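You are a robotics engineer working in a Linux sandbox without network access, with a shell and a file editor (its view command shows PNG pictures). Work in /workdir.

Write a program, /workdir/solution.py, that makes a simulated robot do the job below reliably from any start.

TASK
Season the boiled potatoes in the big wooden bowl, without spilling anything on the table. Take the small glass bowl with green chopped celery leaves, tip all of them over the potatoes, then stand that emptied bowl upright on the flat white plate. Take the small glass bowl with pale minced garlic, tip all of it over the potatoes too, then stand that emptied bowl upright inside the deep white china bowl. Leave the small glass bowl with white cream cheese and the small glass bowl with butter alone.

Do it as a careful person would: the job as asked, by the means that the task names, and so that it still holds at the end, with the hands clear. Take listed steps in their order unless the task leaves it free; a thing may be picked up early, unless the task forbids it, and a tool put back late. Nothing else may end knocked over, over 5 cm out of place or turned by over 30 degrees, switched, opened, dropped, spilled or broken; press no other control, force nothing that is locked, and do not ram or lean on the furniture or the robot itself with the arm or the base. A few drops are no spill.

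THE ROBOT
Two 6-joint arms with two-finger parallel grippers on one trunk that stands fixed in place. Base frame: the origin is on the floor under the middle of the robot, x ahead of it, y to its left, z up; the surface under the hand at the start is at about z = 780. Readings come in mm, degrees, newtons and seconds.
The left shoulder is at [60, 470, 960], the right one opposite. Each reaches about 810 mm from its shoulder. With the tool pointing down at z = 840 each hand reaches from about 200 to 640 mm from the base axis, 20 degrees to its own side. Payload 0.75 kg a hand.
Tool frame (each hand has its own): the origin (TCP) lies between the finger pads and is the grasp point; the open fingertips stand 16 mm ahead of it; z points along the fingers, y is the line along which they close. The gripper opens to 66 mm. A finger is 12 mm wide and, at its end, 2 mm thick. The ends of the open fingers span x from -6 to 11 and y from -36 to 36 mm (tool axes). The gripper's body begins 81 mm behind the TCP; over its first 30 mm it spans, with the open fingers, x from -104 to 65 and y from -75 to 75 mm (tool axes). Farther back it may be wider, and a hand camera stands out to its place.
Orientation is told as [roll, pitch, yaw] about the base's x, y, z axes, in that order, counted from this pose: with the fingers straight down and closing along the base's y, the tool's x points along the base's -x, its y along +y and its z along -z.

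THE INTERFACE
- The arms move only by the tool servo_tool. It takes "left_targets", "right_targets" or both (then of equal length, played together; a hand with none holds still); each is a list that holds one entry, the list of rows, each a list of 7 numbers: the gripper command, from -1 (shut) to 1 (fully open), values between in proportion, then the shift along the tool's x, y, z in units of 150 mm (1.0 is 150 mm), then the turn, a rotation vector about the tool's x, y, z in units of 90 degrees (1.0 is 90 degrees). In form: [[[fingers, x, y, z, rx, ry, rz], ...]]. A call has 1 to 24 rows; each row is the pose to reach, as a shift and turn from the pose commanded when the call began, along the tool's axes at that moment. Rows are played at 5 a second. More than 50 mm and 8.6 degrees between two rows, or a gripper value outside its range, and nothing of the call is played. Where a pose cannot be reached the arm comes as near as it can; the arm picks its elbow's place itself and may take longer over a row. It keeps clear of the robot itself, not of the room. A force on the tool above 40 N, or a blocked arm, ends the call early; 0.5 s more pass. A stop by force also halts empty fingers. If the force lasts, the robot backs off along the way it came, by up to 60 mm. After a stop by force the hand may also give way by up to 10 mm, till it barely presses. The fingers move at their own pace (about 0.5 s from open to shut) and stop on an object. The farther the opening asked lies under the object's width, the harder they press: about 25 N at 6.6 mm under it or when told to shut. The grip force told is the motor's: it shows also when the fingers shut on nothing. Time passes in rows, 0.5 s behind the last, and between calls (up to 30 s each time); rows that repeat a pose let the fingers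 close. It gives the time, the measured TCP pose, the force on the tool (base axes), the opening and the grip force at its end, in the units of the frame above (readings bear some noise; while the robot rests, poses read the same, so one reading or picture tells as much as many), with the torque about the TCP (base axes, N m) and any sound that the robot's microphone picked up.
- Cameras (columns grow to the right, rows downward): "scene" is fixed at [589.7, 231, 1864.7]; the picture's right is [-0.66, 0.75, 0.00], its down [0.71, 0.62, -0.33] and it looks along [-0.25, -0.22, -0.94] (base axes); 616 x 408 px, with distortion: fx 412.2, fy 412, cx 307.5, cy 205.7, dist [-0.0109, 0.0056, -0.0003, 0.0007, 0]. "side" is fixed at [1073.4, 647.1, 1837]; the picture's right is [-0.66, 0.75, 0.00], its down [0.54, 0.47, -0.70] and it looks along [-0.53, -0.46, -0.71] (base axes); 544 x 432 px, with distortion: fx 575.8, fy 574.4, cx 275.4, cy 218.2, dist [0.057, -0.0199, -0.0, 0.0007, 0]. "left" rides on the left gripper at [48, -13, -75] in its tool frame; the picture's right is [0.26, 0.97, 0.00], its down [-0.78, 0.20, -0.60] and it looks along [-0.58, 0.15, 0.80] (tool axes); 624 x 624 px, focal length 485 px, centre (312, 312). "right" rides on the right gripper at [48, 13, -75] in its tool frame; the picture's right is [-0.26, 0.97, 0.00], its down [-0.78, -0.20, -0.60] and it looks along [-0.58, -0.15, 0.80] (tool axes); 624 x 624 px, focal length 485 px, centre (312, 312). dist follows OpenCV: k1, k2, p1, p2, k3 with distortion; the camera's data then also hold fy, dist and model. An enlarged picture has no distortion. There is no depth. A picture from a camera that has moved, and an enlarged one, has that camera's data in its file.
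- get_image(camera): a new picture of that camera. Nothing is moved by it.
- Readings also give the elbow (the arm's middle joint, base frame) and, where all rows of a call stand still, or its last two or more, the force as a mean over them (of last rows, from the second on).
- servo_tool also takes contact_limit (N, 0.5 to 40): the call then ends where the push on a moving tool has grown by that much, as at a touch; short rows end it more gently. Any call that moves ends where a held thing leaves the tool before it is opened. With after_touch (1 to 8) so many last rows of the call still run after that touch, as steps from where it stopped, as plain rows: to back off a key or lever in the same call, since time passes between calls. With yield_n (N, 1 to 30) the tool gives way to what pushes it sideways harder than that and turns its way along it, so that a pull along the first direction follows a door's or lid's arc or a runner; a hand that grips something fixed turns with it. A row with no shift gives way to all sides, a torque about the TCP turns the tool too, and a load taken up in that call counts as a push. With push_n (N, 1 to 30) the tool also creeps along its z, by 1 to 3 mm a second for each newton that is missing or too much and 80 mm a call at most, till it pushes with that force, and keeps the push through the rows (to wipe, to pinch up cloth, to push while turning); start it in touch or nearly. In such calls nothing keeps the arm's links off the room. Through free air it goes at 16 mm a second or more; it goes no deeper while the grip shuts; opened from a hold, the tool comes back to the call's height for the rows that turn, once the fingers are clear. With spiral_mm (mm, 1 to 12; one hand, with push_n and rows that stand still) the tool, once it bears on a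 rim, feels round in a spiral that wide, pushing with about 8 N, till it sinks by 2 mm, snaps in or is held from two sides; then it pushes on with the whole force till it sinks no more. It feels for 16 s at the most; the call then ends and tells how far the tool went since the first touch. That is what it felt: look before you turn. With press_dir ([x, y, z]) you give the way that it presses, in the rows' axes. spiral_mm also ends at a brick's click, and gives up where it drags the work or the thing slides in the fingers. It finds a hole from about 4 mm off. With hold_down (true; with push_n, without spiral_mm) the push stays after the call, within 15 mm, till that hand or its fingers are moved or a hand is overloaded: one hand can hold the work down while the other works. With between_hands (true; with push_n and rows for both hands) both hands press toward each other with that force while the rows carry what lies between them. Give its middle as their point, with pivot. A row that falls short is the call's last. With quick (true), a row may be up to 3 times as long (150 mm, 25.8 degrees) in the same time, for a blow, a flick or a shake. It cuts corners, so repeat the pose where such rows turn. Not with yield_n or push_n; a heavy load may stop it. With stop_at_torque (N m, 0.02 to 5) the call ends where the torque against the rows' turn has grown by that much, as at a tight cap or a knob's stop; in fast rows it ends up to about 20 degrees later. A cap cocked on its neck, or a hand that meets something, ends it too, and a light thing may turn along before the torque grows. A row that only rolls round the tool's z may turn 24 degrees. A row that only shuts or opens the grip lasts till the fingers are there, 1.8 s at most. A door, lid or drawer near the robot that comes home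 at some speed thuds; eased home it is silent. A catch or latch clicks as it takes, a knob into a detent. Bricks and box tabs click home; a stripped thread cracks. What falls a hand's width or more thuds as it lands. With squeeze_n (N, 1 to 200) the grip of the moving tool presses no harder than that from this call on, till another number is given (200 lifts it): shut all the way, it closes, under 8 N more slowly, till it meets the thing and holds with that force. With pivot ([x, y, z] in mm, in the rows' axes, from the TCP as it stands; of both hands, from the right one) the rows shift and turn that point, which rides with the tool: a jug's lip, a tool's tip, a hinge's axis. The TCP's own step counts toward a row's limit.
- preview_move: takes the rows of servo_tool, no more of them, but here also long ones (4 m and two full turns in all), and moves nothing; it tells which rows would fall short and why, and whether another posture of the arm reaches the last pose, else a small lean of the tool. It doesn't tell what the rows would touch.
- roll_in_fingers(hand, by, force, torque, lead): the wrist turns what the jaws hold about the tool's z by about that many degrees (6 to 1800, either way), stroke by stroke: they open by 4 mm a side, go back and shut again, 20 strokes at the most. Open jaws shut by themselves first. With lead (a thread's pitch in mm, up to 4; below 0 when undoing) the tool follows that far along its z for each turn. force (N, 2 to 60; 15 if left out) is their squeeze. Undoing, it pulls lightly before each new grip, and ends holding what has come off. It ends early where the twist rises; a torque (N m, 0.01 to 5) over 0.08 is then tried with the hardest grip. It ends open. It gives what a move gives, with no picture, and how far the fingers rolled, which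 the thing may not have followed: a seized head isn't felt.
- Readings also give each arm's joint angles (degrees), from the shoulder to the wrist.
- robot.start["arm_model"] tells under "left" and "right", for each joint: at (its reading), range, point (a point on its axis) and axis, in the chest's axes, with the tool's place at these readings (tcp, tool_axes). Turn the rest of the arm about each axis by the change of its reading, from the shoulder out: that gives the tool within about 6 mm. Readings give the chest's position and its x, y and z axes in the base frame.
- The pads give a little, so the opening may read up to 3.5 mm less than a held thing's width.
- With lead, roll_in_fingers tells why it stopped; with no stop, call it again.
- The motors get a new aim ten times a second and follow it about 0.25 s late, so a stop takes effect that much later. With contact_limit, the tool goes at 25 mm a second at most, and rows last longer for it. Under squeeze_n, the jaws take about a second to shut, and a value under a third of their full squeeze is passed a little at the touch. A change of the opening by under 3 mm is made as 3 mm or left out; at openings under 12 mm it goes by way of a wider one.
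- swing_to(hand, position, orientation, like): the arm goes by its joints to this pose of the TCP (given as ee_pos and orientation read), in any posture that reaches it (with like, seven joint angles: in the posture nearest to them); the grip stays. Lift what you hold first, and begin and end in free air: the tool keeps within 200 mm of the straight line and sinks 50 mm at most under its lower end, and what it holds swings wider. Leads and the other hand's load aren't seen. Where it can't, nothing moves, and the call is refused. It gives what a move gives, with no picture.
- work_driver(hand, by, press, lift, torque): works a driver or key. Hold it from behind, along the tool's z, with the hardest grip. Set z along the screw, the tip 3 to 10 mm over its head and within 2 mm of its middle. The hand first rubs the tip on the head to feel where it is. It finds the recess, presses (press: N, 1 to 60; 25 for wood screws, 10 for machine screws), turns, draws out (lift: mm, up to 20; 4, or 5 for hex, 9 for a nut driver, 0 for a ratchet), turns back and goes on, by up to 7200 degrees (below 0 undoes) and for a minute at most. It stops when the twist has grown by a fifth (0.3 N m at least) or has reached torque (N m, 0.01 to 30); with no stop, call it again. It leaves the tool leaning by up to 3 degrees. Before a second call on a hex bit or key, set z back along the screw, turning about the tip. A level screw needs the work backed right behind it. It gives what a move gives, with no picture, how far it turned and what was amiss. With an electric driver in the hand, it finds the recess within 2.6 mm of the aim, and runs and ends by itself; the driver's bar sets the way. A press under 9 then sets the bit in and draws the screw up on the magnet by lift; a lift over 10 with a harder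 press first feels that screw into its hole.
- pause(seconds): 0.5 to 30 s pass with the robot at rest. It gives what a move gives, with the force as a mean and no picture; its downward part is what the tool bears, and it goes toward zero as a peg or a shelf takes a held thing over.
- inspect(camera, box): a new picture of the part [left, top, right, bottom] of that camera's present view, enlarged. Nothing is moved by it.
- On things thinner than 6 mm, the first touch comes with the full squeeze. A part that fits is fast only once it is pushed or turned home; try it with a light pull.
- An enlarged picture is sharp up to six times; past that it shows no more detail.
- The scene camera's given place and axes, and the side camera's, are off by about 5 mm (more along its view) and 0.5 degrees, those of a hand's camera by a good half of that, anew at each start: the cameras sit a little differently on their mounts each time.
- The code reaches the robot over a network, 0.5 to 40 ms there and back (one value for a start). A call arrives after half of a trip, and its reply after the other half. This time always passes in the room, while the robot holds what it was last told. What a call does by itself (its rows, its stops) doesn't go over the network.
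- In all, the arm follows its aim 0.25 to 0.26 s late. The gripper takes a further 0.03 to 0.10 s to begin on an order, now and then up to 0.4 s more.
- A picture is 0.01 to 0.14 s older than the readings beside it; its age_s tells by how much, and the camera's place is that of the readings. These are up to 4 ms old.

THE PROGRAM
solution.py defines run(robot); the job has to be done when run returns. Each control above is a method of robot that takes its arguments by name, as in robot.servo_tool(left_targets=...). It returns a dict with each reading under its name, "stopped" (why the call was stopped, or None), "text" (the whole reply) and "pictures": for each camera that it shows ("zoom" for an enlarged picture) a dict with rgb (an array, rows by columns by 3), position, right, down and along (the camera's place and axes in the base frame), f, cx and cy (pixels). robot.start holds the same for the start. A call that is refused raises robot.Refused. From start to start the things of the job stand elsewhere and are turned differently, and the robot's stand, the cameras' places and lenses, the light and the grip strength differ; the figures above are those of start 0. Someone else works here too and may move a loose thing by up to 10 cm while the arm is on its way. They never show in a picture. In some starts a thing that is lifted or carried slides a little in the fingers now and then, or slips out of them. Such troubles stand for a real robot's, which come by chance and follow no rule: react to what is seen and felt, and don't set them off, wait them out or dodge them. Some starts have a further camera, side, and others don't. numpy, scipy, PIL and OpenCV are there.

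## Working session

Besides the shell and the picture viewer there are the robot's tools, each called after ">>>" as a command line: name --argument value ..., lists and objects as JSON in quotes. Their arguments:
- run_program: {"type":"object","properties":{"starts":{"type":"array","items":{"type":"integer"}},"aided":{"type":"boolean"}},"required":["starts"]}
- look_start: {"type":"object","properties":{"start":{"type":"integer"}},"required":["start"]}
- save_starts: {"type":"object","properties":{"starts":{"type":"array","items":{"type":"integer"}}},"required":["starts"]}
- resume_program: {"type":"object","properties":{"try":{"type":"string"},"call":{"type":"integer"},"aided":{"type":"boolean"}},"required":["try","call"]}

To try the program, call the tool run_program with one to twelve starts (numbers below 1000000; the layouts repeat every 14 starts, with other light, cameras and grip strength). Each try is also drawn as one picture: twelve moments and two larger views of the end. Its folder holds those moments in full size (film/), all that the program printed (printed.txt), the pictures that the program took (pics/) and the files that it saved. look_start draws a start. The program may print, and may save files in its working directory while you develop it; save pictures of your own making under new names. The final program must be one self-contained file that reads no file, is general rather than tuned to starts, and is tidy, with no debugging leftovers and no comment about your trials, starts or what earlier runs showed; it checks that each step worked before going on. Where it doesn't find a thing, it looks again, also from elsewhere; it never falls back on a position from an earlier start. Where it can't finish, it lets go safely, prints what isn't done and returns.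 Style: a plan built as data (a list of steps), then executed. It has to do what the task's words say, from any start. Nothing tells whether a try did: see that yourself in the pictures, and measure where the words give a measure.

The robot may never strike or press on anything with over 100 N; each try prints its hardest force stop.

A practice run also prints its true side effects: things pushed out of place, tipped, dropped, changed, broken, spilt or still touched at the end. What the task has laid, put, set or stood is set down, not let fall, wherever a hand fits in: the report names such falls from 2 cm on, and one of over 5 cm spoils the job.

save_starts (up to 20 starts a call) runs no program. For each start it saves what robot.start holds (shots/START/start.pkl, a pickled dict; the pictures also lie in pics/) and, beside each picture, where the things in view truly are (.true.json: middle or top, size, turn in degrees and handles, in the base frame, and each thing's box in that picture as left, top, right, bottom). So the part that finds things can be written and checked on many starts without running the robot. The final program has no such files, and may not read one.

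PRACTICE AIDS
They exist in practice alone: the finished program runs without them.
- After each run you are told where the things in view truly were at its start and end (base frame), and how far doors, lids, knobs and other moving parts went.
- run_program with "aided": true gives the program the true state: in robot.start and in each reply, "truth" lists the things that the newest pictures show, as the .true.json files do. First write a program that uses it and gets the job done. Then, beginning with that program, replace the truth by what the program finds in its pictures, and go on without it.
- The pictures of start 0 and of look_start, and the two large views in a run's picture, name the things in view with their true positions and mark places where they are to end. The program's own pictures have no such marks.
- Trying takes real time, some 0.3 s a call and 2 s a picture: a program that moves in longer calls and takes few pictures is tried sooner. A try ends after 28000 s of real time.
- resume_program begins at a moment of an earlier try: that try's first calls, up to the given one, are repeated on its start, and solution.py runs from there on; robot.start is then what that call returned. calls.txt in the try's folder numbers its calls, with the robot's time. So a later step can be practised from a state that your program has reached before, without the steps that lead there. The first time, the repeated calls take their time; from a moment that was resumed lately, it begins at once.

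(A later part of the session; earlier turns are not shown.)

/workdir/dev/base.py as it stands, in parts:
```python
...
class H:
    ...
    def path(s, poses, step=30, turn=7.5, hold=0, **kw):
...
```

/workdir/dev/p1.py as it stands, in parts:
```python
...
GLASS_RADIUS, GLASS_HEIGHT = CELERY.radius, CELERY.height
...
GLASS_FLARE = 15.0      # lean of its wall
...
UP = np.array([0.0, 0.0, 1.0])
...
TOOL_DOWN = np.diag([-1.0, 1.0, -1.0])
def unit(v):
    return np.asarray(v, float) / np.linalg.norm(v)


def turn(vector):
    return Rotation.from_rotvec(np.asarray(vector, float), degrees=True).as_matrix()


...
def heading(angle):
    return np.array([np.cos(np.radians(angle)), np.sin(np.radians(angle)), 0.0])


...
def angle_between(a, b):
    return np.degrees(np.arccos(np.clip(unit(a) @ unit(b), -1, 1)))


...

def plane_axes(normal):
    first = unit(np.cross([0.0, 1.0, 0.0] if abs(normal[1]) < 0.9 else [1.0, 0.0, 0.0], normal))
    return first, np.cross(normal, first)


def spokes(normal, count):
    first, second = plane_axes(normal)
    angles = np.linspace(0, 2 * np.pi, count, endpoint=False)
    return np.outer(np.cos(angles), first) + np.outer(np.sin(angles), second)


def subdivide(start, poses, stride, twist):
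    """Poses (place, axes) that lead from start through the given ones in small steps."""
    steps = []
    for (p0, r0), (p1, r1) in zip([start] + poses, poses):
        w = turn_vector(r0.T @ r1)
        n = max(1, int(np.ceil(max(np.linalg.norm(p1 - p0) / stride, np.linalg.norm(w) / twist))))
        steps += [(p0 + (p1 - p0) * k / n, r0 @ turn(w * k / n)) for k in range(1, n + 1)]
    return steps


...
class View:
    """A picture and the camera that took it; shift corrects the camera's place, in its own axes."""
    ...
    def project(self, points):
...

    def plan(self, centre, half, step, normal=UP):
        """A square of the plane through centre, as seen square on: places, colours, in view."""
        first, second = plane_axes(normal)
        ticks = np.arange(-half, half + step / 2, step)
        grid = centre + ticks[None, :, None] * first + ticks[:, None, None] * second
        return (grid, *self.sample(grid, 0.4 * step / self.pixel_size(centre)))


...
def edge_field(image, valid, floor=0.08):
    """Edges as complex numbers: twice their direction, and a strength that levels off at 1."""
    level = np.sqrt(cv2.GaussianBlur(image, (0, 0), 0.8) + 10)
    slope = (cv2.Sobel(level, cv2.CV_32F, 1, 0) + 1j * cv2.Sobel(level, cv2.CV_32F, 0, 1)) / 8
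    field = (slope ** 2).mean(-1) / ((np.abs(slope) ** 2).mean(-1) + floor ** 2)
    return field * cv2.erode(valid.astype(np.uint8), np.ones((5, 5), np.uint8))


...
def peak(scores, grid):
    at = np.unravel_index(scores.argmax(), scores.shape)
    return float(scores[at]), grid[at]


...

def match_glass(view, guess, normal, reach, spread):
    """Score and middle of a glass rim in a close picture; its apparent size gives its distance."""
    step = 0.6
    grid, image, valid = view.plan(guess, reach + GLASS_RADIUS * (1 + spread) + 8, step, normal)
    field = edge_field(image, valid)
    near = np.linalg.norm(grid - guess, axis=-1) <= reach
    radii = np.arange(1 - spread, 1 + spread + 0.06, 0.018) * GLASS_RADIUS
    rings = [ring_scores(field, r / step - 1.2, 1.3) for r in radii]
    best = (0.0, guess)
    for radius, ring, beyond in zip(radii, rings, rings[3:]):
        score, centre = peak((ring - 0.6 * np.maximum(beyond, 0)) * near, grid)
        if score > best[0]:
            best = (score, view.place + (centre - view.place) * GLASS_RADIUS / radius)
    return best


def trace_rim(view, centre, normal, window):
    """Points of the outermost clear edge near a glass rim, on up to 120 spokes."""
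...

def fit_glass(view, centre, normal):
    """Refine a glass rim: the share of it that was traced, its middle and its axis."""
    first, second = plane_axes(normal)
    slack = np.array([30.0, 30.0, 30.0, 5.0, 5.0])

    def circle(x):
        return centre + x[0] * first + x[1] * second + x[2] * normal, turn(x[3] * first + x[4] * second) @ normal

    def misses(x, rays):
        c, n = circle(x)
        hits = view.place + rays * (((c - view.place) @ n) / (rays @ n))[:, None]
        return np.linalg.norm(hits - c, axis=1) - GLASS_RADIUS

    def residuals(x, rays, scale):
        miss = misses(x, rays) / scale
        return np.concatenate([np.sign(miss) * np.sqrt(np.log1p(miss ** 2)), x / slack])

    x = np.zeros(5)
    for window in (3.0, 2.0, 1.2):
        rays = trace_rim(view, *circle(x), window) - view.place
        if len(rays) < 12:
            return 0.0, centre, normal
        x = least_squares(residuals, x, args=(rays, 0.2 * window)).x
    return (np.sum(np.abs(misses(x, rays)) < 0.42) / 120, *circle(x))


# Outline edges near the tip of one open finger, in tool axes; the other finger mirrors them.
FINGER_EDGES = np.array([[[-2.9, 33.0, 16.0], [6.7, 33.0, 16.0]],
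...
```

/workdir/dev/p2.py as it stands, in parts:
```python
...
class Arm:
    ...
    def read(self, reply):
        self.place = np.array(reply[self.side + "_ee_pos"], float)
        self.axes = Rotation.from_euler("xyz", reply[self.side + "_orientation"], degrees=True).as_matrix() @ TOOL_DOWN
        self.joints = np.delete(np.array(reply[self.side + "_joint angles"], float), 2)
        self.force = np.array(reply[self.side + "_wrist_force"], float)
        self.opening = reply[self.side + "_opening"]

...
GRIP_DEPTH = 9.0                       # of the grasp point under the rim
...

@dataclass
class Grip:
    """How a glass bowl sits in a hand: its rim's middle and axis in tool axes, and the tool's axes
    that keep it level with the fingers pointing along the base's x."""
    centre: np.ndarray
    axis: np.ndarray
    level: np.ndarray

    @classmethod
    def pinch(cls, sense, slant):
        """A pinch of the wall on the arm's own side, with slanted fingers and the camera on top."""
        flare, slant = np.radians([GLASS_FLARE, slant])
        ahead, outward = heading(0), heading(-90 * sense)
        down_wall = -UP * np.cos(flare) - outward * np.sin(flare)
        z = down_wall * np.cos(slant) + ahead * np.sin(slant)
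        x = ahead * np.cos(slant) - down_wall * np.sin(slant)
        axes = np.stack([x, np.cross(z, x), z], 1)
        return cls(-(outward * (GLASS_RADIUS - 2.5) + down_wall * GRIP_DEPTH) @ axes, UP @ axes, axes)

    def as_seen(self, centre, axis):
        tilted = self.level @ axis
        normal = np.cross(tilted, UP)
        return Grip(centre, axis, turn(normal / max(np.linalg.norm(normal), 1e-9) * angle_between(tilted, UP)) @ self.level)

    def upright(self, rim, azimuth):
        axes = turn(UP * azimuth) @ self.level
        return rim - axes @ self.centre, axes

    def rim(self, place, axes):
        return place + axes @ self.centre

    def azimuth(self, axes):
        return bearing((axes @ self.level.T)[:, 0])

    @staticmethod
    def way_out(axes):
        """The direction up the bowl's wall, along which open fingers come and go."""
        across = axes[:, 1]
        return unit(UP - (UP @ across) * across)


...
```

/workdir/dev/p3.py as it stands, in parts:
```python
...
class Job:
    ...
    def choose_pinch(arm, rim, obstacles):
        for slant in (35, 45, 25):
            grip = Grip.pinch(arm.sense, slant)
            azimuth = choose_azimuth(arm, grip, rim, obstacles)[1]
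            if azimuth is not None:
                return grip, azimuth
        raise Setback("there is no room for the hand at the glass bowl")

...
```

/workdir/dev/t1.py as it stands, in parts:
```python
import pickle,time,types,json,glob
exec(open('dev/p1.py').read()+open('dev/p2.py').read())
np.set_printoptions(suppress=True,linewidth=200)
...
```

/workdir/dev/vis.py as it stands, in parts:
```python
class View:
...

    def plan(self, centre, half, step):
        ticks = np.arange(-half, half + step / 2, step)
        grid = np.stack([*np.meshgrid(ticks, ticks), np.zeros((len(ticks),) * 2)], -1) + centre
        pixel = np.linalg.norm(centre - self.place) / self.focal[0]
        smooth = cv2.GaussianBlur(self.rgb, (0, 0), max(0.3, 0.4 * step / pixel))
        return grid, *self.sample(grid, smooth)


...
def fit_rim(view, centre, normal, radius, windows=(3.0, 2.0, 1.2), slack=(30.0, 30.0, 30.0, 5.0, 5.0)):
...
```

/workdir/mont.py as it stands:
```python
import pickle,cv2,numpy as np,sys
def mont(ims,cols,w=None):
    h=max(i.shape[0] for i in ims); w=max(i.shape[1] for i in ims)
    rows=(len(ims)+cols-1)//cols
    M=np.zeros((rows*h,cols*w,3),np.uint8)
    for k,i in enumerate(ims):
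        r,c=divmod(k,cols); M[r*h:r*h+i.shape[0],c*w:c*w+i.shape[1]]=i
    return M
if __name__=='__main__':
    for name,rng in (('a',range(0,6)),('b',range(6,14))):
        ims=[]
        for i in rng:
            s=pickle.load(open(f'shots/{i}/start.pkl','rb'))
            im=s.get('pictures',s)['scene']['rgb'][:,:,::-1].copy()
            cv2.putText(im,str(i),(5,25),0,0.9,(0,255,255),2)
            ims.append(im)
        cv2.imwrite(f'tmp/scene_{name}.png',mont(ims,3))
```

>>> run_program --starts '[0]' --aided true

```text
start 0: the program ran to its end; ended at 129 s after 70 calls; force stops 0; side effects: herb bowl is still touched; picture: runs/005_start0/film.png
truly, at the start (base frame, mm): small glass bowl middle [550.0, -230.0, 801.0], turned -90.0 degrees; wooden bowl middle [530.0, 0.0, 822.0], turned -90.0 degrees; side plate middle [388.0, -296.0, 790.0], turned 93.0 degrees; small glass bowl middle [541.0, 316.0, 801.0], turned -7.0 degrees; serving dish middle [371.0, 265.0, 814.0], turned 61.0 degrees; serving spoon middle [434.0, -4.0, 845.0], turned -134.0 degrees; potato piece middle [457.0, 11.0, 798.0], turned -89.0 degrees; potato piece middle [481.0, -2.0, 815.0], turned -97.0 degrees; potato piece middle [471.0, 25.0, 795.0], turned -89.0 degrees; potato piece middle [473.0, -19.0, 798.0], turned -93.0 degrees; potato piece middle [487.0, -59.0, 800.0], turned -90.0 degrees; potato piece middle [509.0, -40.0, 814.0], turned -89.0 degrees; potato piece middle [520.0, 45.0, 814.0], turned -86.0 degrees; potato piece middle [482.0, 5.0, 796.0], turned -92.0 degrees; potato piece middle [504.0, -75.0, 801.0], turned -92.0 degrees; potato piece middle [502.0, 24.0, 797.0], turned -91.0 degrees
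truly, at the end (base frame, mm): small glass bowl middle [545.0, -216.0, 803.0], turned -94.0 degrees; wooden bowl middle [530.0, 0.0, 822.0], turned -90.0 degrees; side plate middle [388.0, -296.0, 790.0], turned 93.0 degrees; small glass bowl middle [541.0, 316.0, 801.0], turned -7.0 degrees; serving dish middle [371.0, 265.0, 814.0], turned 61.0 degrees; potato piece middle [539.0, -93.0, 807.0], turned -90.0 degrees; potato piece middle [548.0, -81.0, 802.0], turned -95.0 degrees; potato piece middle [587.0, -68.0, 812.0], turned -89.0 degrees; potato piece middle [504.0, -75.0, 801.0], turned -92.0 degrees; potato piece middle [556.0, -59.0, 816.0], turned -79.0 degrees; potato piece middle [520.0, -66.0, 793.0], turned -90.0 degrees; potato piece middle [531.0, -61.0, 814.0], turned -84.0 degrees; potato piece middle [584.0, -48.0, 797.0], turned -70.0 degrees; potato piece middle [487.0, -59.0, 800.0], turned -90.0 degrees; potato piece middle [540.0, -38.0, 814.0], turned -91.0 degrees; potato piece middle [578.0, -33.0, 792.0], turned -73.0 degrees
Trouble: the white plate wasn't where it had been seen.
Trouble: the white plate wasn't where it had been seen.
Trouble: the white plate wasn't where it had been seen.
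Trouble: the white plate wasn't where it had been seen.
Trouble: the white plate wasn't where it had been seen.
Trouble: the white plate wasn't where it had been seen.
Trouble: the glass bowl met something too soon.
Not done: stand the celery bowl on the plate; take the garlic bowl; tip the garlic over the potatoes; stand the garlic bowl in the china bowl; see that the celery bowl is still on the plate; see that the garlic bowl is still in the china bowl.
```

```bash
cd /workdir; head -90 runs/005_start0/log.txt | cut -c1-200; tail -22 runs/005_start0/log.txt | cut -c1-200
```

```text
    match_fingers  0.71 [-0.5  0.   0.3]
    match_fingers  0.67 [ 2.2  2.9 -2.2]
== take take the celery bowl
  #1 r n21 [ 389.2 -660.6 1105. ] lag [-0.9 -0.2 -0.9] [ 1.3 -0.5  0.3] F [ 0.3 -0.2  5.9] gap 66.1 q [-31.   5.  75.   1. 100.  59.] res 2.0 t 6
  #2 l n19 [ 389.   660.  1103.7] lag [-1.1 -0.6 -2.3] [-1.1 -0.5 -0.4] F [ 0.1 -0.3  4.5] gap 66.1 q [-31.   5.  76.   1. 100.  59.] res 0.7 t 11
  #3 PIC get_image scene glass[550,-230,801]/0 woode[530,0,822]/0 plate[388,-296,790]/0 glass[541,316,801]/0 servi[371,265,814]/0
    match_vessel wooden bowl guess [480.  20. 864.] 0.91 [519.  -7. 864.]
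    match_vessel milk jug guess [519.  -7. 821.] 0.78 [693. 139. 821.]
    match_vessel white plate guess [480.  20. 799.] 0.84 [ 379. -303.  799.]
    match_vessel china bowl guess [480.  20. 847.] 0.91 [360. 258. 847.]
  #4 PIC get_image scene glass[550,-230,801]/0 woode[530,0,822]/0 plate[388,-296,790]/0 glass[541,316,801]/0 servi[371,265,814]/0
  #5 PIC inspect scene glass[550,-230,801]/0 woode[530,0,822]/0 plate[388,-296,790]/0 glass[541,316,801]/0 servi[371,265,814]/0
    match_filling celery bowl 1.00 [ 542. -233.  800.]
    match_ring  0.75 [ 540.5 -233.5  821. ]
    choose_azimuth  45.00 61.21
  #6 r n19 [ 572.3 -252.6  921.1] lag [-2.1 -0.5  3.8] [0.2 0.2 0.5] F [-15.5  -4.    1.3] gap 66.1 q [ 11.  35.  73.  40.  64. 118.] res 2.4 t 16
  #7 PIC get_image right glass[550,-230,801]/0 woode[530,0,822]/0 plate[388,-296,790]/0 glass[541,316,801]/0 servi[371,265,814]/0
    match_glass guess [ 540.5 -233.5  821. ] 0.72 [ 554.7 -228.9  825.6]
    fit_glass  0.76 [ 553.8 -228.5  820.7] ax[-0.2 -0.9]
  #8 r n6 [ 595.8 -249.5  853.2] lag [-4.2  2.8  1.5] [0.7 0.9 0.7] F [-17.3  -3.5   2.9] gap 34.0 q [ 11.  45.  69.  42.  61. 115.] res 2.0 t 19
  #9 PIC get_image right glass[550,-230,801]/0 woode[530,0,822]/0 plate[388,-296,790]/0 glass[541,316,801]/0 servi[371,265,814]/0
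    match_glass guess [ 553.8 -228.5  820.7] 0.50 [ 554.  -229.6  823.8]
    fit_glass  0.54 [ 552.6 -229.   820.3] ax[ 1.3 -1.9]
  #10 r n2 [ 597.7 -251.8  840. ] lag [1.4 1.7 5.7] [ 0.8 -0.2  0.4] F [ 3.3 -0.4  5.3] gap 34.0 q [ 11.  45.  71.  43.  57. 112.] res 5.1 t 20
  #11 r n3 [ 585.3 -247.4  810.8] lag [0.2 2.  4.9] [ 0.8 -0.2 -0. ] F [ 3.6 -0.8  5.7] gap 34.0 q [ 11.  47.  74.  45.  54. 109.] res 4.8 t 21
  #12 PIC get_image right glass[550,-230,801]/0 woode[530,0,822]/0 plate[388,-296,790]/0 glass[541,316,801]/0 servi[371,265,814]/0
    match_glass guess [ 552.6 -229.   820.3] 0.39 [ 553.5 -231.4  822.3]
    fit_glass  0.43 [ 552.4 -231.2  820.9] ax[ 1.7 -1.4]
  #13 r n4 [ 585.2 -246.7  810.2] lag [0.1 2.7 4.3] [ 0.9 -0.2 -0. ] F [ 1.4 -1.7  6.2] gap 6.7 q [ 11.  47.  74.  45.  54. 109.] res 4.7 t 22
  #14 r n7 [ 578.2 -248.5  844.4] lag [ -6.9   0.9 -26.5] [0.2 2.9 0.1] F [  1.8   1.3 -10.3] gap 6.7 q [ 11.  43.  73.  42.  60. 116.] res -17.5 t 24
  #15 PIC get_image right glass[544,-231,837]/5 woode[530,0,822]/0 plate[388,-296,790]/0 glass[541,316,801]/0 servi[371,265,814]/0
    match_glass guess [ 544.9 -229.6  854.7] 0.24 [ 545.2 -220.3  848.2]
    fit_glass  0.28 [ 551.3 -237.4  863.3] ax[ 0.2 -0.2]
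    grip d [  3.    6.3 -11.2] tilt [2.2 2.1 0. ]
== tip tip the celery over the potatoes
  #16 r n17 [548.8 -24.4 926.3] lag [ 0.3 -1.6  3.2] [0.2 0.5 0.3] F [-8.3 -8.1  2.2] gap 6.5 q [ 35.  51.  41.  28.  62. 158.] res 2.5 t 31
  #17 PIC get_image right glass[518,-8,915]/6 woode[530,0,822]/0 plate[388,-296,790]/0 glass[541,316,801]/0 servi[371,265,814]/0
    match_glass guess [523.3 -10.5 945.3] 0.20 [522.4  -4.6 940. ]
    fit_glass  0.27 [523.2  -9.3 946.3] ax[4.2 1.6]
    grip d [  4.2   5.3 -11.2] tilt [ 0.1 -1.4  0. ]
  #18 PIC get_image scene glass[518,-8,915]/6 woode[530,0,822]/0 plate[388,-296,790]/0 glass[541,316,801]/0 servi[371,265,814]/0
    match_vessel wooden bowl guess [519.  -7. 864.] 0.79 [520.  -6. 864.]
  #20 r n45 [506.4  -3.7 995.2] lag [ 0.2  0.2 -0. ] [-0.3  0.9  0.2] F [-2.9 -2.1  3.8] gap 6.5 q [  37.   45.   87.  147.   68. -104.] res 1.6 t 41
  #21 r n10 [506.   -4.  995.4] lag [-0.2 -0.1  0.2] [-0.1  0.7  0.2] F [1.9 1.5 2.4] gap 6.5 q [  37.   45.   87.  147.   68. -104.] res 1.1 t 44
  #23 r n32 [548.7 -22.6 906.7] lag [  0.2   0.2 -16.4] [-0.7  1.2  0.1] F [19.5 12.7  0.2] gap 6.5 q [ 35.  53.  42.  28.  62. 158.] res -8.1 t 51
== stand stand the celery bowl on the plate
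  #24 PIC get_image right glass[517,-6,895]/6 woode[530,0,822]/0 plate[388,-296,790]/0 glass[541,316,801]/0 servi[371,265,814]/0
    match_glass guess [523.4  -7.1 926.7] 0.19 [521.8  -0.4 921. ]
    fit_glass  0.21 [527.2 -19.2 940.5] ax[0.7 6.7]
    grip d [  6.2  10.9 -29. ] tilt [ 6.  -2.5 -0. ]
    choose_azimuth  29.69 62.36
  #25 r n21 [ 414.9 -291.4  881. ] lag [1.  3.3 4.8] [ 0.8 -0.5  0.4] F [1.1 0.2 4.7] gap 6.5 q [  7.  15. 119.  56.  55.  93.] res 4.4 t 56
  #26 PIC get_image right glass[382,-272,879]/9 woode[530,0,822]/0 plate[388,-296,790]/0 glass[541,316,801]/0 servi[371,265,814]/0
    match_glass guess [ 393.  -295.3  914.5] 0.21 [ 391.5 -289.9  910.8]
    fit_glass  0.25 [ 389.9 -287.6  907.2] ax[-0.  -2.5]
    grip d [  4.9   7.7 -18.5] tilt [ 4.9 -1.2 -0.1]
    match_vessel white plate guess [ 392.3 -298.   798.9] 0.72 [ 387.3 -300.   798.9]
  #27 r n5 [ 412.9 -304.9  835.2] lag [1.6 3.6 6.2] [ 1.  -0.4  0.4] F [ 2.7 -0.6  5.8] gap 6.5 q [  6.  20. 121.  58.  50.  86.] res 5.5 t 58
  #28 PIC get_image right glass[381,-284,833]/8 woode[530,0,822]/0 plate[388,-296,790]/0 glass[541,316,801]/0 servi[371,265,814]/0
    match_glass guess [ 387.9 -299.9  861.3] 0.22 [ 386.2 -293.9  856.7]
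    fit_glass  0.26 [ 387.3 -299.4  860. ] ax[-0.3 -1.6]
    grip d [  4.2   7.3 -17.2] tilt [ 4.5  0.2 -0.1]
    match_vessel white plate guess [ 387.3 -300.   798.9] 0.26 [ 378.3 -300.   798.9]
== look_from_aside celery bowl
  #29 r n20 [ 495.6 -576.3  972. ] lag [-1.7  3.4 -3.2] [ 1.3 -0.   0.4] F [-12.5   8.5  -3.5] gap 6.5 q [-30.  14.  97.  44.  68. 114.] res -3.1 t 63
  #30 PIC get_image scene glass[480,-538,968]/7 woode[530,0,822]/0 plate[388,-296,790]/0 glass[541,316,801]/0 servi[371,265,814]/0
    match_vessel white plate guess [480.  20. 799.] 0.84 [ 379. -303.  799.]
!! Setback("the white plate wasn't where it had been seen")
== recover stand the celery bowl on the plate
== stand stand the celery bowl on the plate
  #31 PIC get_image right glass[480,-538,968]/7 woode[530,0,822]/0 plate[388,-296,790]/0 glass[541,316,801]/0 servi[371,265,814]/0
    match_glass guess [ 479.  -556.5  997.2] 0.20 [ 481.  -549.9  992.6]
    fit_glass  0.21 [ 477.8 -559.7 1001.4] ax[ 0.9 -0.6]
    grip d [  4.9   8.  -22.4] tilt [ 4.7 -0.9 -0.1]
    choose_azimuth  38.93 62.36
  #32 r n18 [ 418.2 -300.5  885. ] lag [1.1 0.1 4. ] [ 0.7 -0.6  0.1] F [ 1.7 -0.9  5.7] gap 6.5 q [  6.  14. 118.  53.  54.  95.] res 4.4 t 68
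  #33 PIC get_image right glass[386,-281,882]/7 woode[530,0,822]/0 plate[388,-296,790]/0 glass[541,316,801]/0 servi[371,265,814]/0
    match_glass guess [ 393.1 -298.4  913.7] 0.22 [ 392.7 -293.3  909.4]
    fit_glass  0.27 [ 393.  -296.2  911. ] ax[-1.1 -1.3]
    grip d [  4.6   7.9 -19. ] tilt [ 4.8 -0.2 -0.1]
    match_vessel white plate guess [ 392.3 -298.   798.9] 0.77 [ 388.3 -299.   798.9]
  #34 r n5 [ 413.4 -300.9  834.5] lag [1.4 3.2 5. ] [ 0.9 -0.7  0.5] F [ 0.9 -0.9  4.8] gap 6.5 q [  7.  21. 120.  57.  49.  88.] res 4.5 t 70
  #35 PIC get_image right glass[381,-280,832]/7 woode[530,0,822]/0 plate[388,-296,790]/0 glass[541,316,801]/0 servi[371,265,814]/0
    match_glass guess [ 388.6 -296.2  860.8] 0.22 [ 387.4 -290.4  856.2]
    fit_glass  0.27 [ 388.5 -295.7  860.9] ax[0.3 0.2]
    grip d [  5.    7.6 -18.8] tilt [ 4.5 -0.6 -0.1]
    match_vessel white plate guess [ 388.3 -299.   798.9] 0.20 [ 378.3 -299.   798.9]
== look_from_aside celery bowl
  #36 r n20 [ 494.3 -575.8  971.9] lag [-3.2  2.8 -1.8] [ 1.1 -0.3  0.1] F [-13.3   8.1  -2.5] gap 6.5 q [-31.  14.  98.  45.  68. 113.] res -2.0 t 74
  #37 PIC get_image scene glass[479,-537,968]/7 woode[530,0,822]/0 plate[388,-296,790]/0 glass[541,316,801]/0 servi[371,265,814]/0
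    grip d [  4.8   7.8 -18.1] tilt [ 4.9  0.3 -0.2]
    match_vessel white plate guess [ 392.3 -298.   798.9] 0.76 [ 388.3 -299.   798.9]
  #62 r n5 [ 412.3 -303.7  833.2] lag [0.4 1.6 5.7] [ 0.7 -0.5  0. ] F [ 0.6 -1.   4.7] gap 6.3 q [  6.  20. 120.  56.  49.  88.] res 4.8 t 115
  #63 PIC get_image right glass[380,-283,831]/7 woode[530,0,822]/0 plate[388,-296,790]/0 glass[541,316,801]/0 servi[371,265,814]/0
    match_glass guess [ 387.7 -297.7  859. ] 0.22 [ 386.6 -293.2  854.4]
    fit_glass  0.26 [ 387.3 -297.8  859.2] ax[1.  0.4]
    grip d [  4.6   7.4 -18.2] tilt [ 4.1 -0.5 -0.1]
    match_vessel white plate guess [ 388.3 -299.   798.9] 0.19 [ 379.3 -300.   798.9]
== look_from_aside celery bowl
  #64 r n20 [ 495.  -577.1  970.1] lag [-2.7  2.1 -4.3] [ 1.  -0.2  0.5] F [-12.9   9.9  -3.1] gap 6.3 q [-30.  14.  98.  44.  68. 113.] res -3.5 t 120
  #65 PIC get_image scene glass[480,-538,966]/7 woode[530,0,822]/0 plate[388,-296,790]/0 glass[541,316,801]/0 servi[371,265,814]/0
    match_vessel white plate guess [480.  20. 799.] 0.84 [ 379. -303.  799.]
!! Setback("the white plate wasn't where it had been seen")
== recover stand the celery bowl on the plate
== give_up 
    choose_azimuth  37.40 60.87
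  #66 r n23 [ 576.4 -236.3  846.4] lag [-1.3  1.2  6.1] [ 0.6 -0.1  0.4] F [2.9 0.  4.1] gap 6.3 q [ 12.  44.  73.  46.  60. 113.] res 4.7 t 126
  #67 r n4 [ 577.7 -237.1  818.8] lag [-1.4  1.5  3.5] [0.5 0.1 0.3] F [-2.9 -1.7  4.5] gap 6.3 q [ 12.  47.  73.  47.  57. 112.] res 3.6 t 127
  #68 r n2 [ 577.1 -236.9  808.8] lag [-2.   2.1  3. ] [0.5 0.5 0.2] F [-14.2  -3.6   5.2] gap 6.3 q [ 12.  48.  73.  47.  57. 111.] res 3.7 t 128
  #69 r n1 [ 578.1 -236.1  808.5] lag [-1.   2.9  5.7] [0.8 0.3 0.1] F [-13.7  -4.2   8.5] gap 6.3 q [ 12.  48.  73.  48.  57. 111.] res 6.4 t 128
  #70 r n1 [ 578.5 -235.9  808.4] lag [-0.6  3.1  8.6] [0.9 0.3 0. ] F [-17.8  -4.8   9.5] gap 6.3 q [ 12.  48.  73.  48.  57. 111.] res 8.3 t 129
!! Setback('the glass bowl met something too soon')
```

View /workdir/runs/005_start0/film.png

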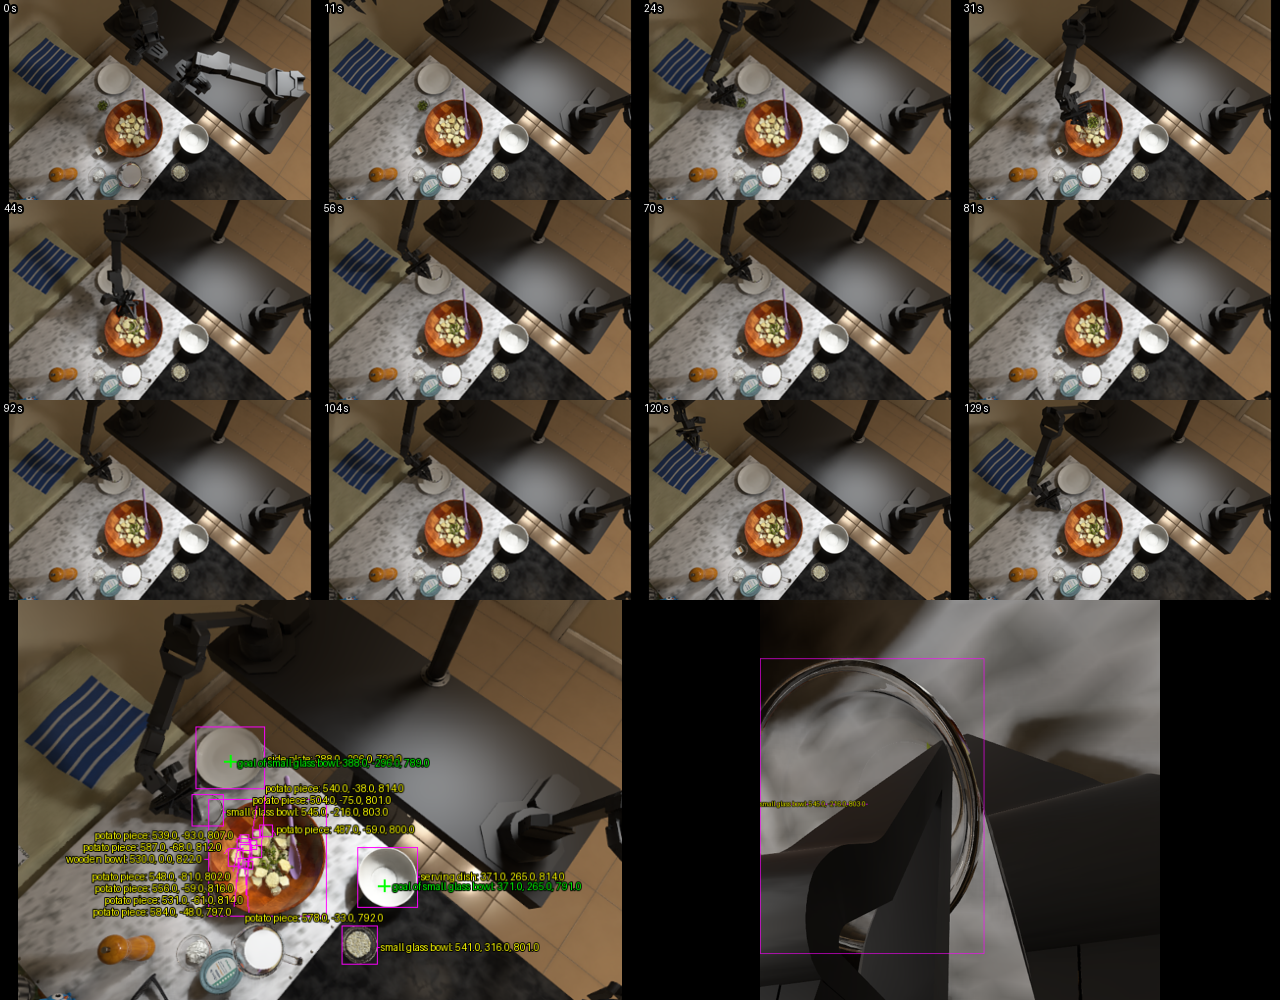

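```bash
cd /workdir; python3 - <<'E'
p=open('dev/p1.py').read()
old=p[p.index('def fit_glass'):p.index('# Outline edges near')]
new='''def fit_rim(view, circle, x, usual, slack):
    """Refine the numbers x from which circle makes a glass rim's middle and axis, keeping them about
    within slack of usual; gives the share of the rim that was traced, and the numbers."""
    def misses(x, rays):
        centre, normal = circle(x)
        hits = view.place + rays * (((centre - view.place) @ normal) / (rays @ normal))[:, None]
        return np.linalg.norm(hits - centre, axis=1) - GLASS_RADIUS

    def residuals(x, rays, scale):
        miss = misses(x, rays) / scale
        return np.concatenate([np.sign(miss) * np.sqrt(np.log1p(miss ** 2)), (x - usual) / slack])

    for window in (3.0, 2.0, 1.2):
        rays = trace_rim(view, *circle(x), window) - view.place
        if len(rays) < 12:
            return 0.0, x
        x = least_squares(residuals, x, args=(rays, 0.2 * window)).x
    return np.sum(np.abs(misses(x, rays)) < 0.42) / 120, x


def fit_glass(view, centre):
    """Refine the rim of a standing glass bowl: the share of it that was traced, its middle and its axis."""
    def circle(x):
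        return centre + x[:3], turn([x[3], x[4], 0.0]) @ UP

    share, x = fit_rim(view, circle, np.zeros(5), np.zeros(5), np.array([30.0, 30.0, 30.0, 5.0, 5.0]))
    return (share, *circle(x))


def rim_scores(view, circles):
    """For each glass rim (middle, axis), the share of it along which the picture's edges run."""
    field = edge_field(view.rgb, view.masked == 0)
    field = cv2.GaussianBlur(field.real, (0, 0), 3.0) + 1j * cv2.GaussianBlur(field.imag, (0, 0), 3.0)
    uv = view.project([centre + (GLASS_RADIUS - 0.8) * spokes(axis, 72) for centre, axis in circles])
    run = (np.roll(uv, 1, axis=1) - np.roll(uv, -1, axis=1)) @ [1, 1j]
    u, v = np.moveaxis(np.clip(np.rint(uv), 0, view.size - 1).astype(int), -1, 0)
    return ((-field[v, u] * np.exp(-2j * np.angle(run))).real * ((uv >= 0) & (uv < view.size)).all(-1)).mean(1)


'''
p=p.replace(old,new)
p=p.replace('''def match_glass(view, guess, normal, reach, spread):
    """Score and middle of a glass rim in a close picture; its apparent size gives its distance."""''','''def match_glass(view, guess, reach, spread):
    """Score and middle of a level glass rim in a close picture; its apparent size gives its distance."""''')
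p=p.replace("reach + GLASS_RADIUS * (1 + spread) + 8, step, normal)","reach + GLASS_RADIUS * (1 + spread) + 8, step)")
p=p.replace('''    def plan(self, centre, half, step, normal=UP):
        """A square of the plane through centre, as seen square on: places, colours, in view."""
        first, second = plane_axes(normal)
        ticks = np.arange(-half, half + step / 2, step)
        grid = centre + ticks[None, :, None] * first + ticks[:, None, None] * second
''','''    def plan(self, centre, half, step):
        """A level square about centre, as seen from straight above: places, colours, in view."""
        ticks = np.arange(-half, half + step / 2, step)
        grid = centre + np.stack(np.meshgrid(ticks, ticks, 0.0), -1)[:, :, 0]
''')
old=p[p.index('def plane_axes'):p.index('def subdivide')]
new='''def spokes(normal, count):
    first = unit(np.cross([0.0, 1.0, 0.0] if abs(normal[1]) < 0.9 else [1.0, 0.0, 0.0], normal))
    angles = np.linspace(0, 2 * np.pi, count, endpoint=False)
    return np.outer(np.cos(angles), first) + np.outer(np.sin(angles), np.cross(normal, first))


'''
p=p.replace(old,new)
open('dev/p1.py','w').write(p)

p=open('dev/p2.py').read()
old=p[p.index('@dataclass\nclass Grip'):p.index('    def upright(self')]
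new='''class Grip:
    """A pinch of a glass bowl's wall on the arm's own side, with the hand's camera on top. The fingers slant
    along the rim, lean with the wall's flare and reach down to depth; aside is their offset from the wall."""

    def __init__(self, sense, slant, flare=GLASS_FLARE, depth=GRIP_DEPTH, aside=0.0):
        self.sense, self.numbers = sense, np.array([slant, flare, depth, aside], float)
        slant, flare, wall = np.radians([slant, flare, GLASS_FLARE])
        ahead, outward = heading(0), heading(-90 * sense)
        down = -UP * np.cos(flare) - outward * np.sin(flare)
        z = down * np.cos(slant) + ahead * np.sin(slant)
        x = ahead * np.cos(slant) - down * np.sin(slant)
        self.level = np.stack([x, np.cross(z, x), z], 1)  # tool axes for a level bowl, fingers along the base's x
        pinched = outward * (GLASS_RADIUS - 3 + aside - depth * np.sin(wall)) - UP * depth * np.cos(wall)
        self.centre, self.axis = -pinched @ self.level, UP @ self.level  # of the rim, in tool axes

    @property
    def depth(self):
        return self.numbers[2]

    def as_seen(self, view, place, axes):
        """The share of the rim that a hand's picture shows, and the grip that fits it."""
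        def circle(numbers):
            grip = Grip(self.sense, *numbers)
            return grip.rim(place, axes), axes @ grip.axis

        steps = np.stack(np.meshgrid(np.arange(-24, 25, 3), (-6, -3, 0, 3, 6), np.arange(-12, 8, 1.5), 0), -1).reshape(-1, 4)
        scores = rim_scores(view, [circle(self.numbers + step) for step in steps])
        best = peak(scores - 0.002 * np.linalg.norm(steps, axis=1), self.numbers + steps)[1]
        usual = np.array([best[0], GLASS_FLARE, best[2], 0.0])
        share, numbers = fit_rim(view, circle, best, usual, np.array([5.0, 3.0, 3.0, 0.5]))
        return share, Grip(self.sense, *numbers)

'''
p=p.replace(old,new)
open('dev/p2.py','w').write(p)
E
sed -i 's/Grip.pinch(/Grip(/' dev/t1.py dev/p3.py dev/hook.py
cat > dev/lib.py <<'E'
import pickle,time,glob,sys,json,types
sys.path.insert(0,'/workdir')
exec(open('/workdir/dev/p1.py').read()+open('/workdir/dev/p2.py').read())
from mont import mont
np.set_printoptions(suppress=True,linewidth=200,precision=1)
import re
def load(run):
    D={}
    L=open(f'/workdir/runs/{run}/log.txt').read().split('\n')
    sh={s:np.array([float(x) for x in re.search(r'\[(.*)\]',l).group(1).split()]) for s,l in zip(('right','left'),L[:2])}
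    for n,cam,p,png,rep,truth in pickle.load(open(f'/workdir/runs/{run}/pics.pkl','rb')):
        p=dict(p,rgb=cv2.imdecode(png,1)); o=types.SimpleNamespace(n=n,cam=cam,pic=p,rep=rep,truth=truth,shift=sh.get(cam,np.zeros(3)))
        if cam in sh:
            o.place=np.array(rep[cam+'_ee_pos']); o.axes=Rotation.from_euler('xyz',rep[cam+'_orientation'],degrees=True).as_matrix()@TOOL_DOWN; o.gap=rep[cam+'_opening']; o.sense=1 if cam=='right' else -1
        D[n]=o
    return D
def draw(im,v,c,ax,r,col=(0,255,0)):
    for u in v.project(c+r*spokes(ax,90)): cv2.circle(im,tuple(int(x) for x in np.clip(u,-5,2000)),1,col,-1)
def bgr(o): return np.ascontiguousarray(o.pic['rgb'][:,:,::-1])
E
cat > dev/t4.py <<'E'
exec(open('/workdir/dev/lib.py').read())
D=load(sys.argv[1]); ims=[]
for n,o in D.items():
    if o.cam in('left','right') and o.gap<15:
        v=View(o.pic,o.shift); t=time.time()
        s,g=Grip(o.sense,35).as_seen(v,o.place,o.axes)
        tr=min([t for t in o.truth if t['name']=='small glass bowl'],key=lambda t:np.linalg.norm(t['centre']-o.place))
        print(n,'%.2f'%s,g.numbers,g.rim(o.place,o.axes)-20*o.axes@g.axis-tr['centre'],'tilt %.1f'%angle_between(o.axes@g.axis,UP),tr['tilt'],'%.2fs'%(time.time()-t))
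        im=bgr(o); draw(im,v,g.rim(o.place,o.axes),o.axes@g.axis,43.5); ims.append(im)
cv2.imwrite('/workdir/tmp/a.png',mont(ims[:6],3))
E
python3 dev/t4.py 005_start0
```

```text
15 0.42 [34.4 11.9 11.  -2.7] [ 2.9 -0.2  1.4] tilt 5.8 5 0.38s
17 0.26 [22.5 15.8  3.9 -3.3] [ 3.6  8.6 -3.4] tilt 9.9 6 0.36s
24 0.42 [33.5 12.3 10.8 -2.6] [2.4 4.1 5.5] tilt 5.7 6 0.34s
26 0.36 [15.1 17.  -3.9 -2.7] [  3.6  10.2 -16.4] tilt 22.6 9 0.37s
28 0.41 [33.6 13.3 11.6 -2.4] [ 0.4 -3.7 -2.5] tilt 7.2 8 0.34s
31 0.31 [22.2 17.7  4.8 -2. ] [ 4.8 -1.7 -8.8] tilt 12.8 7 0.36s
33 0.38 [33.6 12.5 11.4 -2.4] [ 0.6 -2.4 -1.6] tilt 7.7 7 0.35s
35 0.38 [33.1 13.9 12.3 -2.8] [ 1.4 -4.2 -2. ] tilt 6.3 7 0.33s
38 0.32 [22.9 17.2  5.1 -2.1] [ 4.5 -2.3 -8.4] tilt 13.2 7 0.35s
40 0.28 [18.9 17.6  2.  -3.4] [  3.8   5.2 -12.5] tilt 20.2 9 0.37s
42 0.38 [33.  13.8 11.9 -2.7] [ 0.4 -3.8 -2.6] tilt 7.0 8 0.34s
45 0.33 [21.7 18.1  5.8 -2.8] [ 5.6 -2.7 -7.8] tilt 13.6 8 0.41s
47 0.34 [33.1 13.4 12.3 -2.6] [ 1.4 -2.3 -1.2] tilt 6.7 7 0.35s
49 0.27 [15.4 14.8 -5.4 -2.8] [  1.7   8.  -17.6] tilt 19.6 8 0.38s
52 0.33 [22.2 18.   5.1 -2.8] [ 5.8 -2.1 -9. ] tilt 12.4 8 0.38s
54 0.33 [32.8 13.5 12.4 -2.8] [ 1.4 -3.3 -1.5] tilt 7.0 7 0.33s
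56 0.32 [40.   7.2 13.6 -0.9] [-1.  -4.9  3.7] tilt 13.7 7 0.34s
59 0.31 [20.7 16.3  4.3 -2. ] [ 4.8 -1.5 -8.6] tilt 14.8 7 0.37s
61 0.30 [16.9 18.2  1.3 -2.9] [  4.3   5.9 -13.3] tilt 19.2 7 0.37s
63 0.42 [33.2 13.8 11.7 -2.4] [ 1.  -3.5 -2.7] tilt 6.3 7 0.36s
```

View /workdir/tmp/a.png

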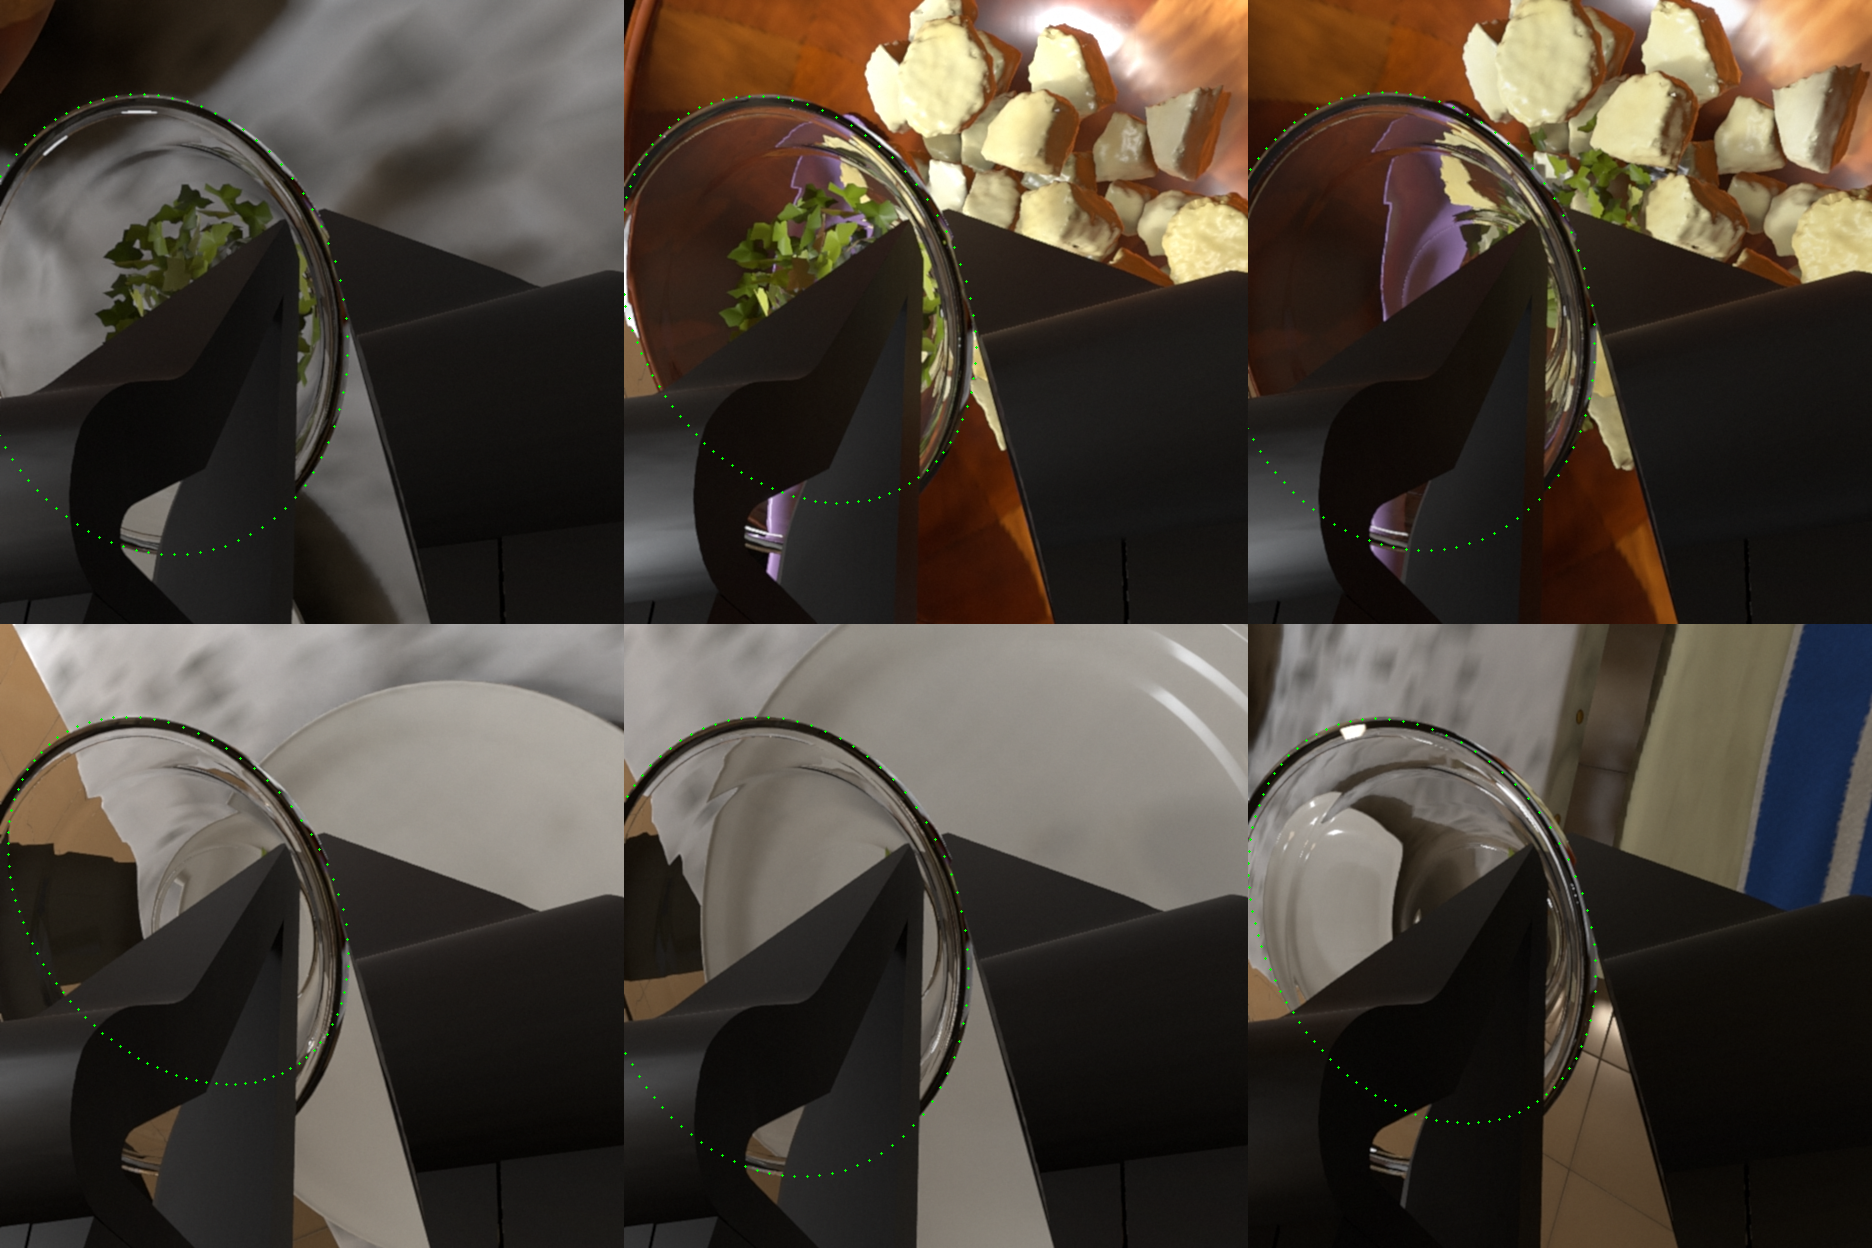

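```bash
cd /workdir; cat > dev/t5.py <<'E'
exec(open('/workdir/dev/lib.py').read())
D=load('005_start0')
ims=[cv2.resize(bgr(D[n])[150:330,200:380],None,fx=3,fy=3,interpolation=cv2.INTER_CUBIC) for n in (12,15,24,26,28,31)]
ims=[(255*(i/255.)**0.7).astype(np.uint8) for i in ims]
cv2.imwrite('/workdir/tmp/a.png',mont(ims,3))
E
python3 dev/t5.py
```

```text
(no output)
```

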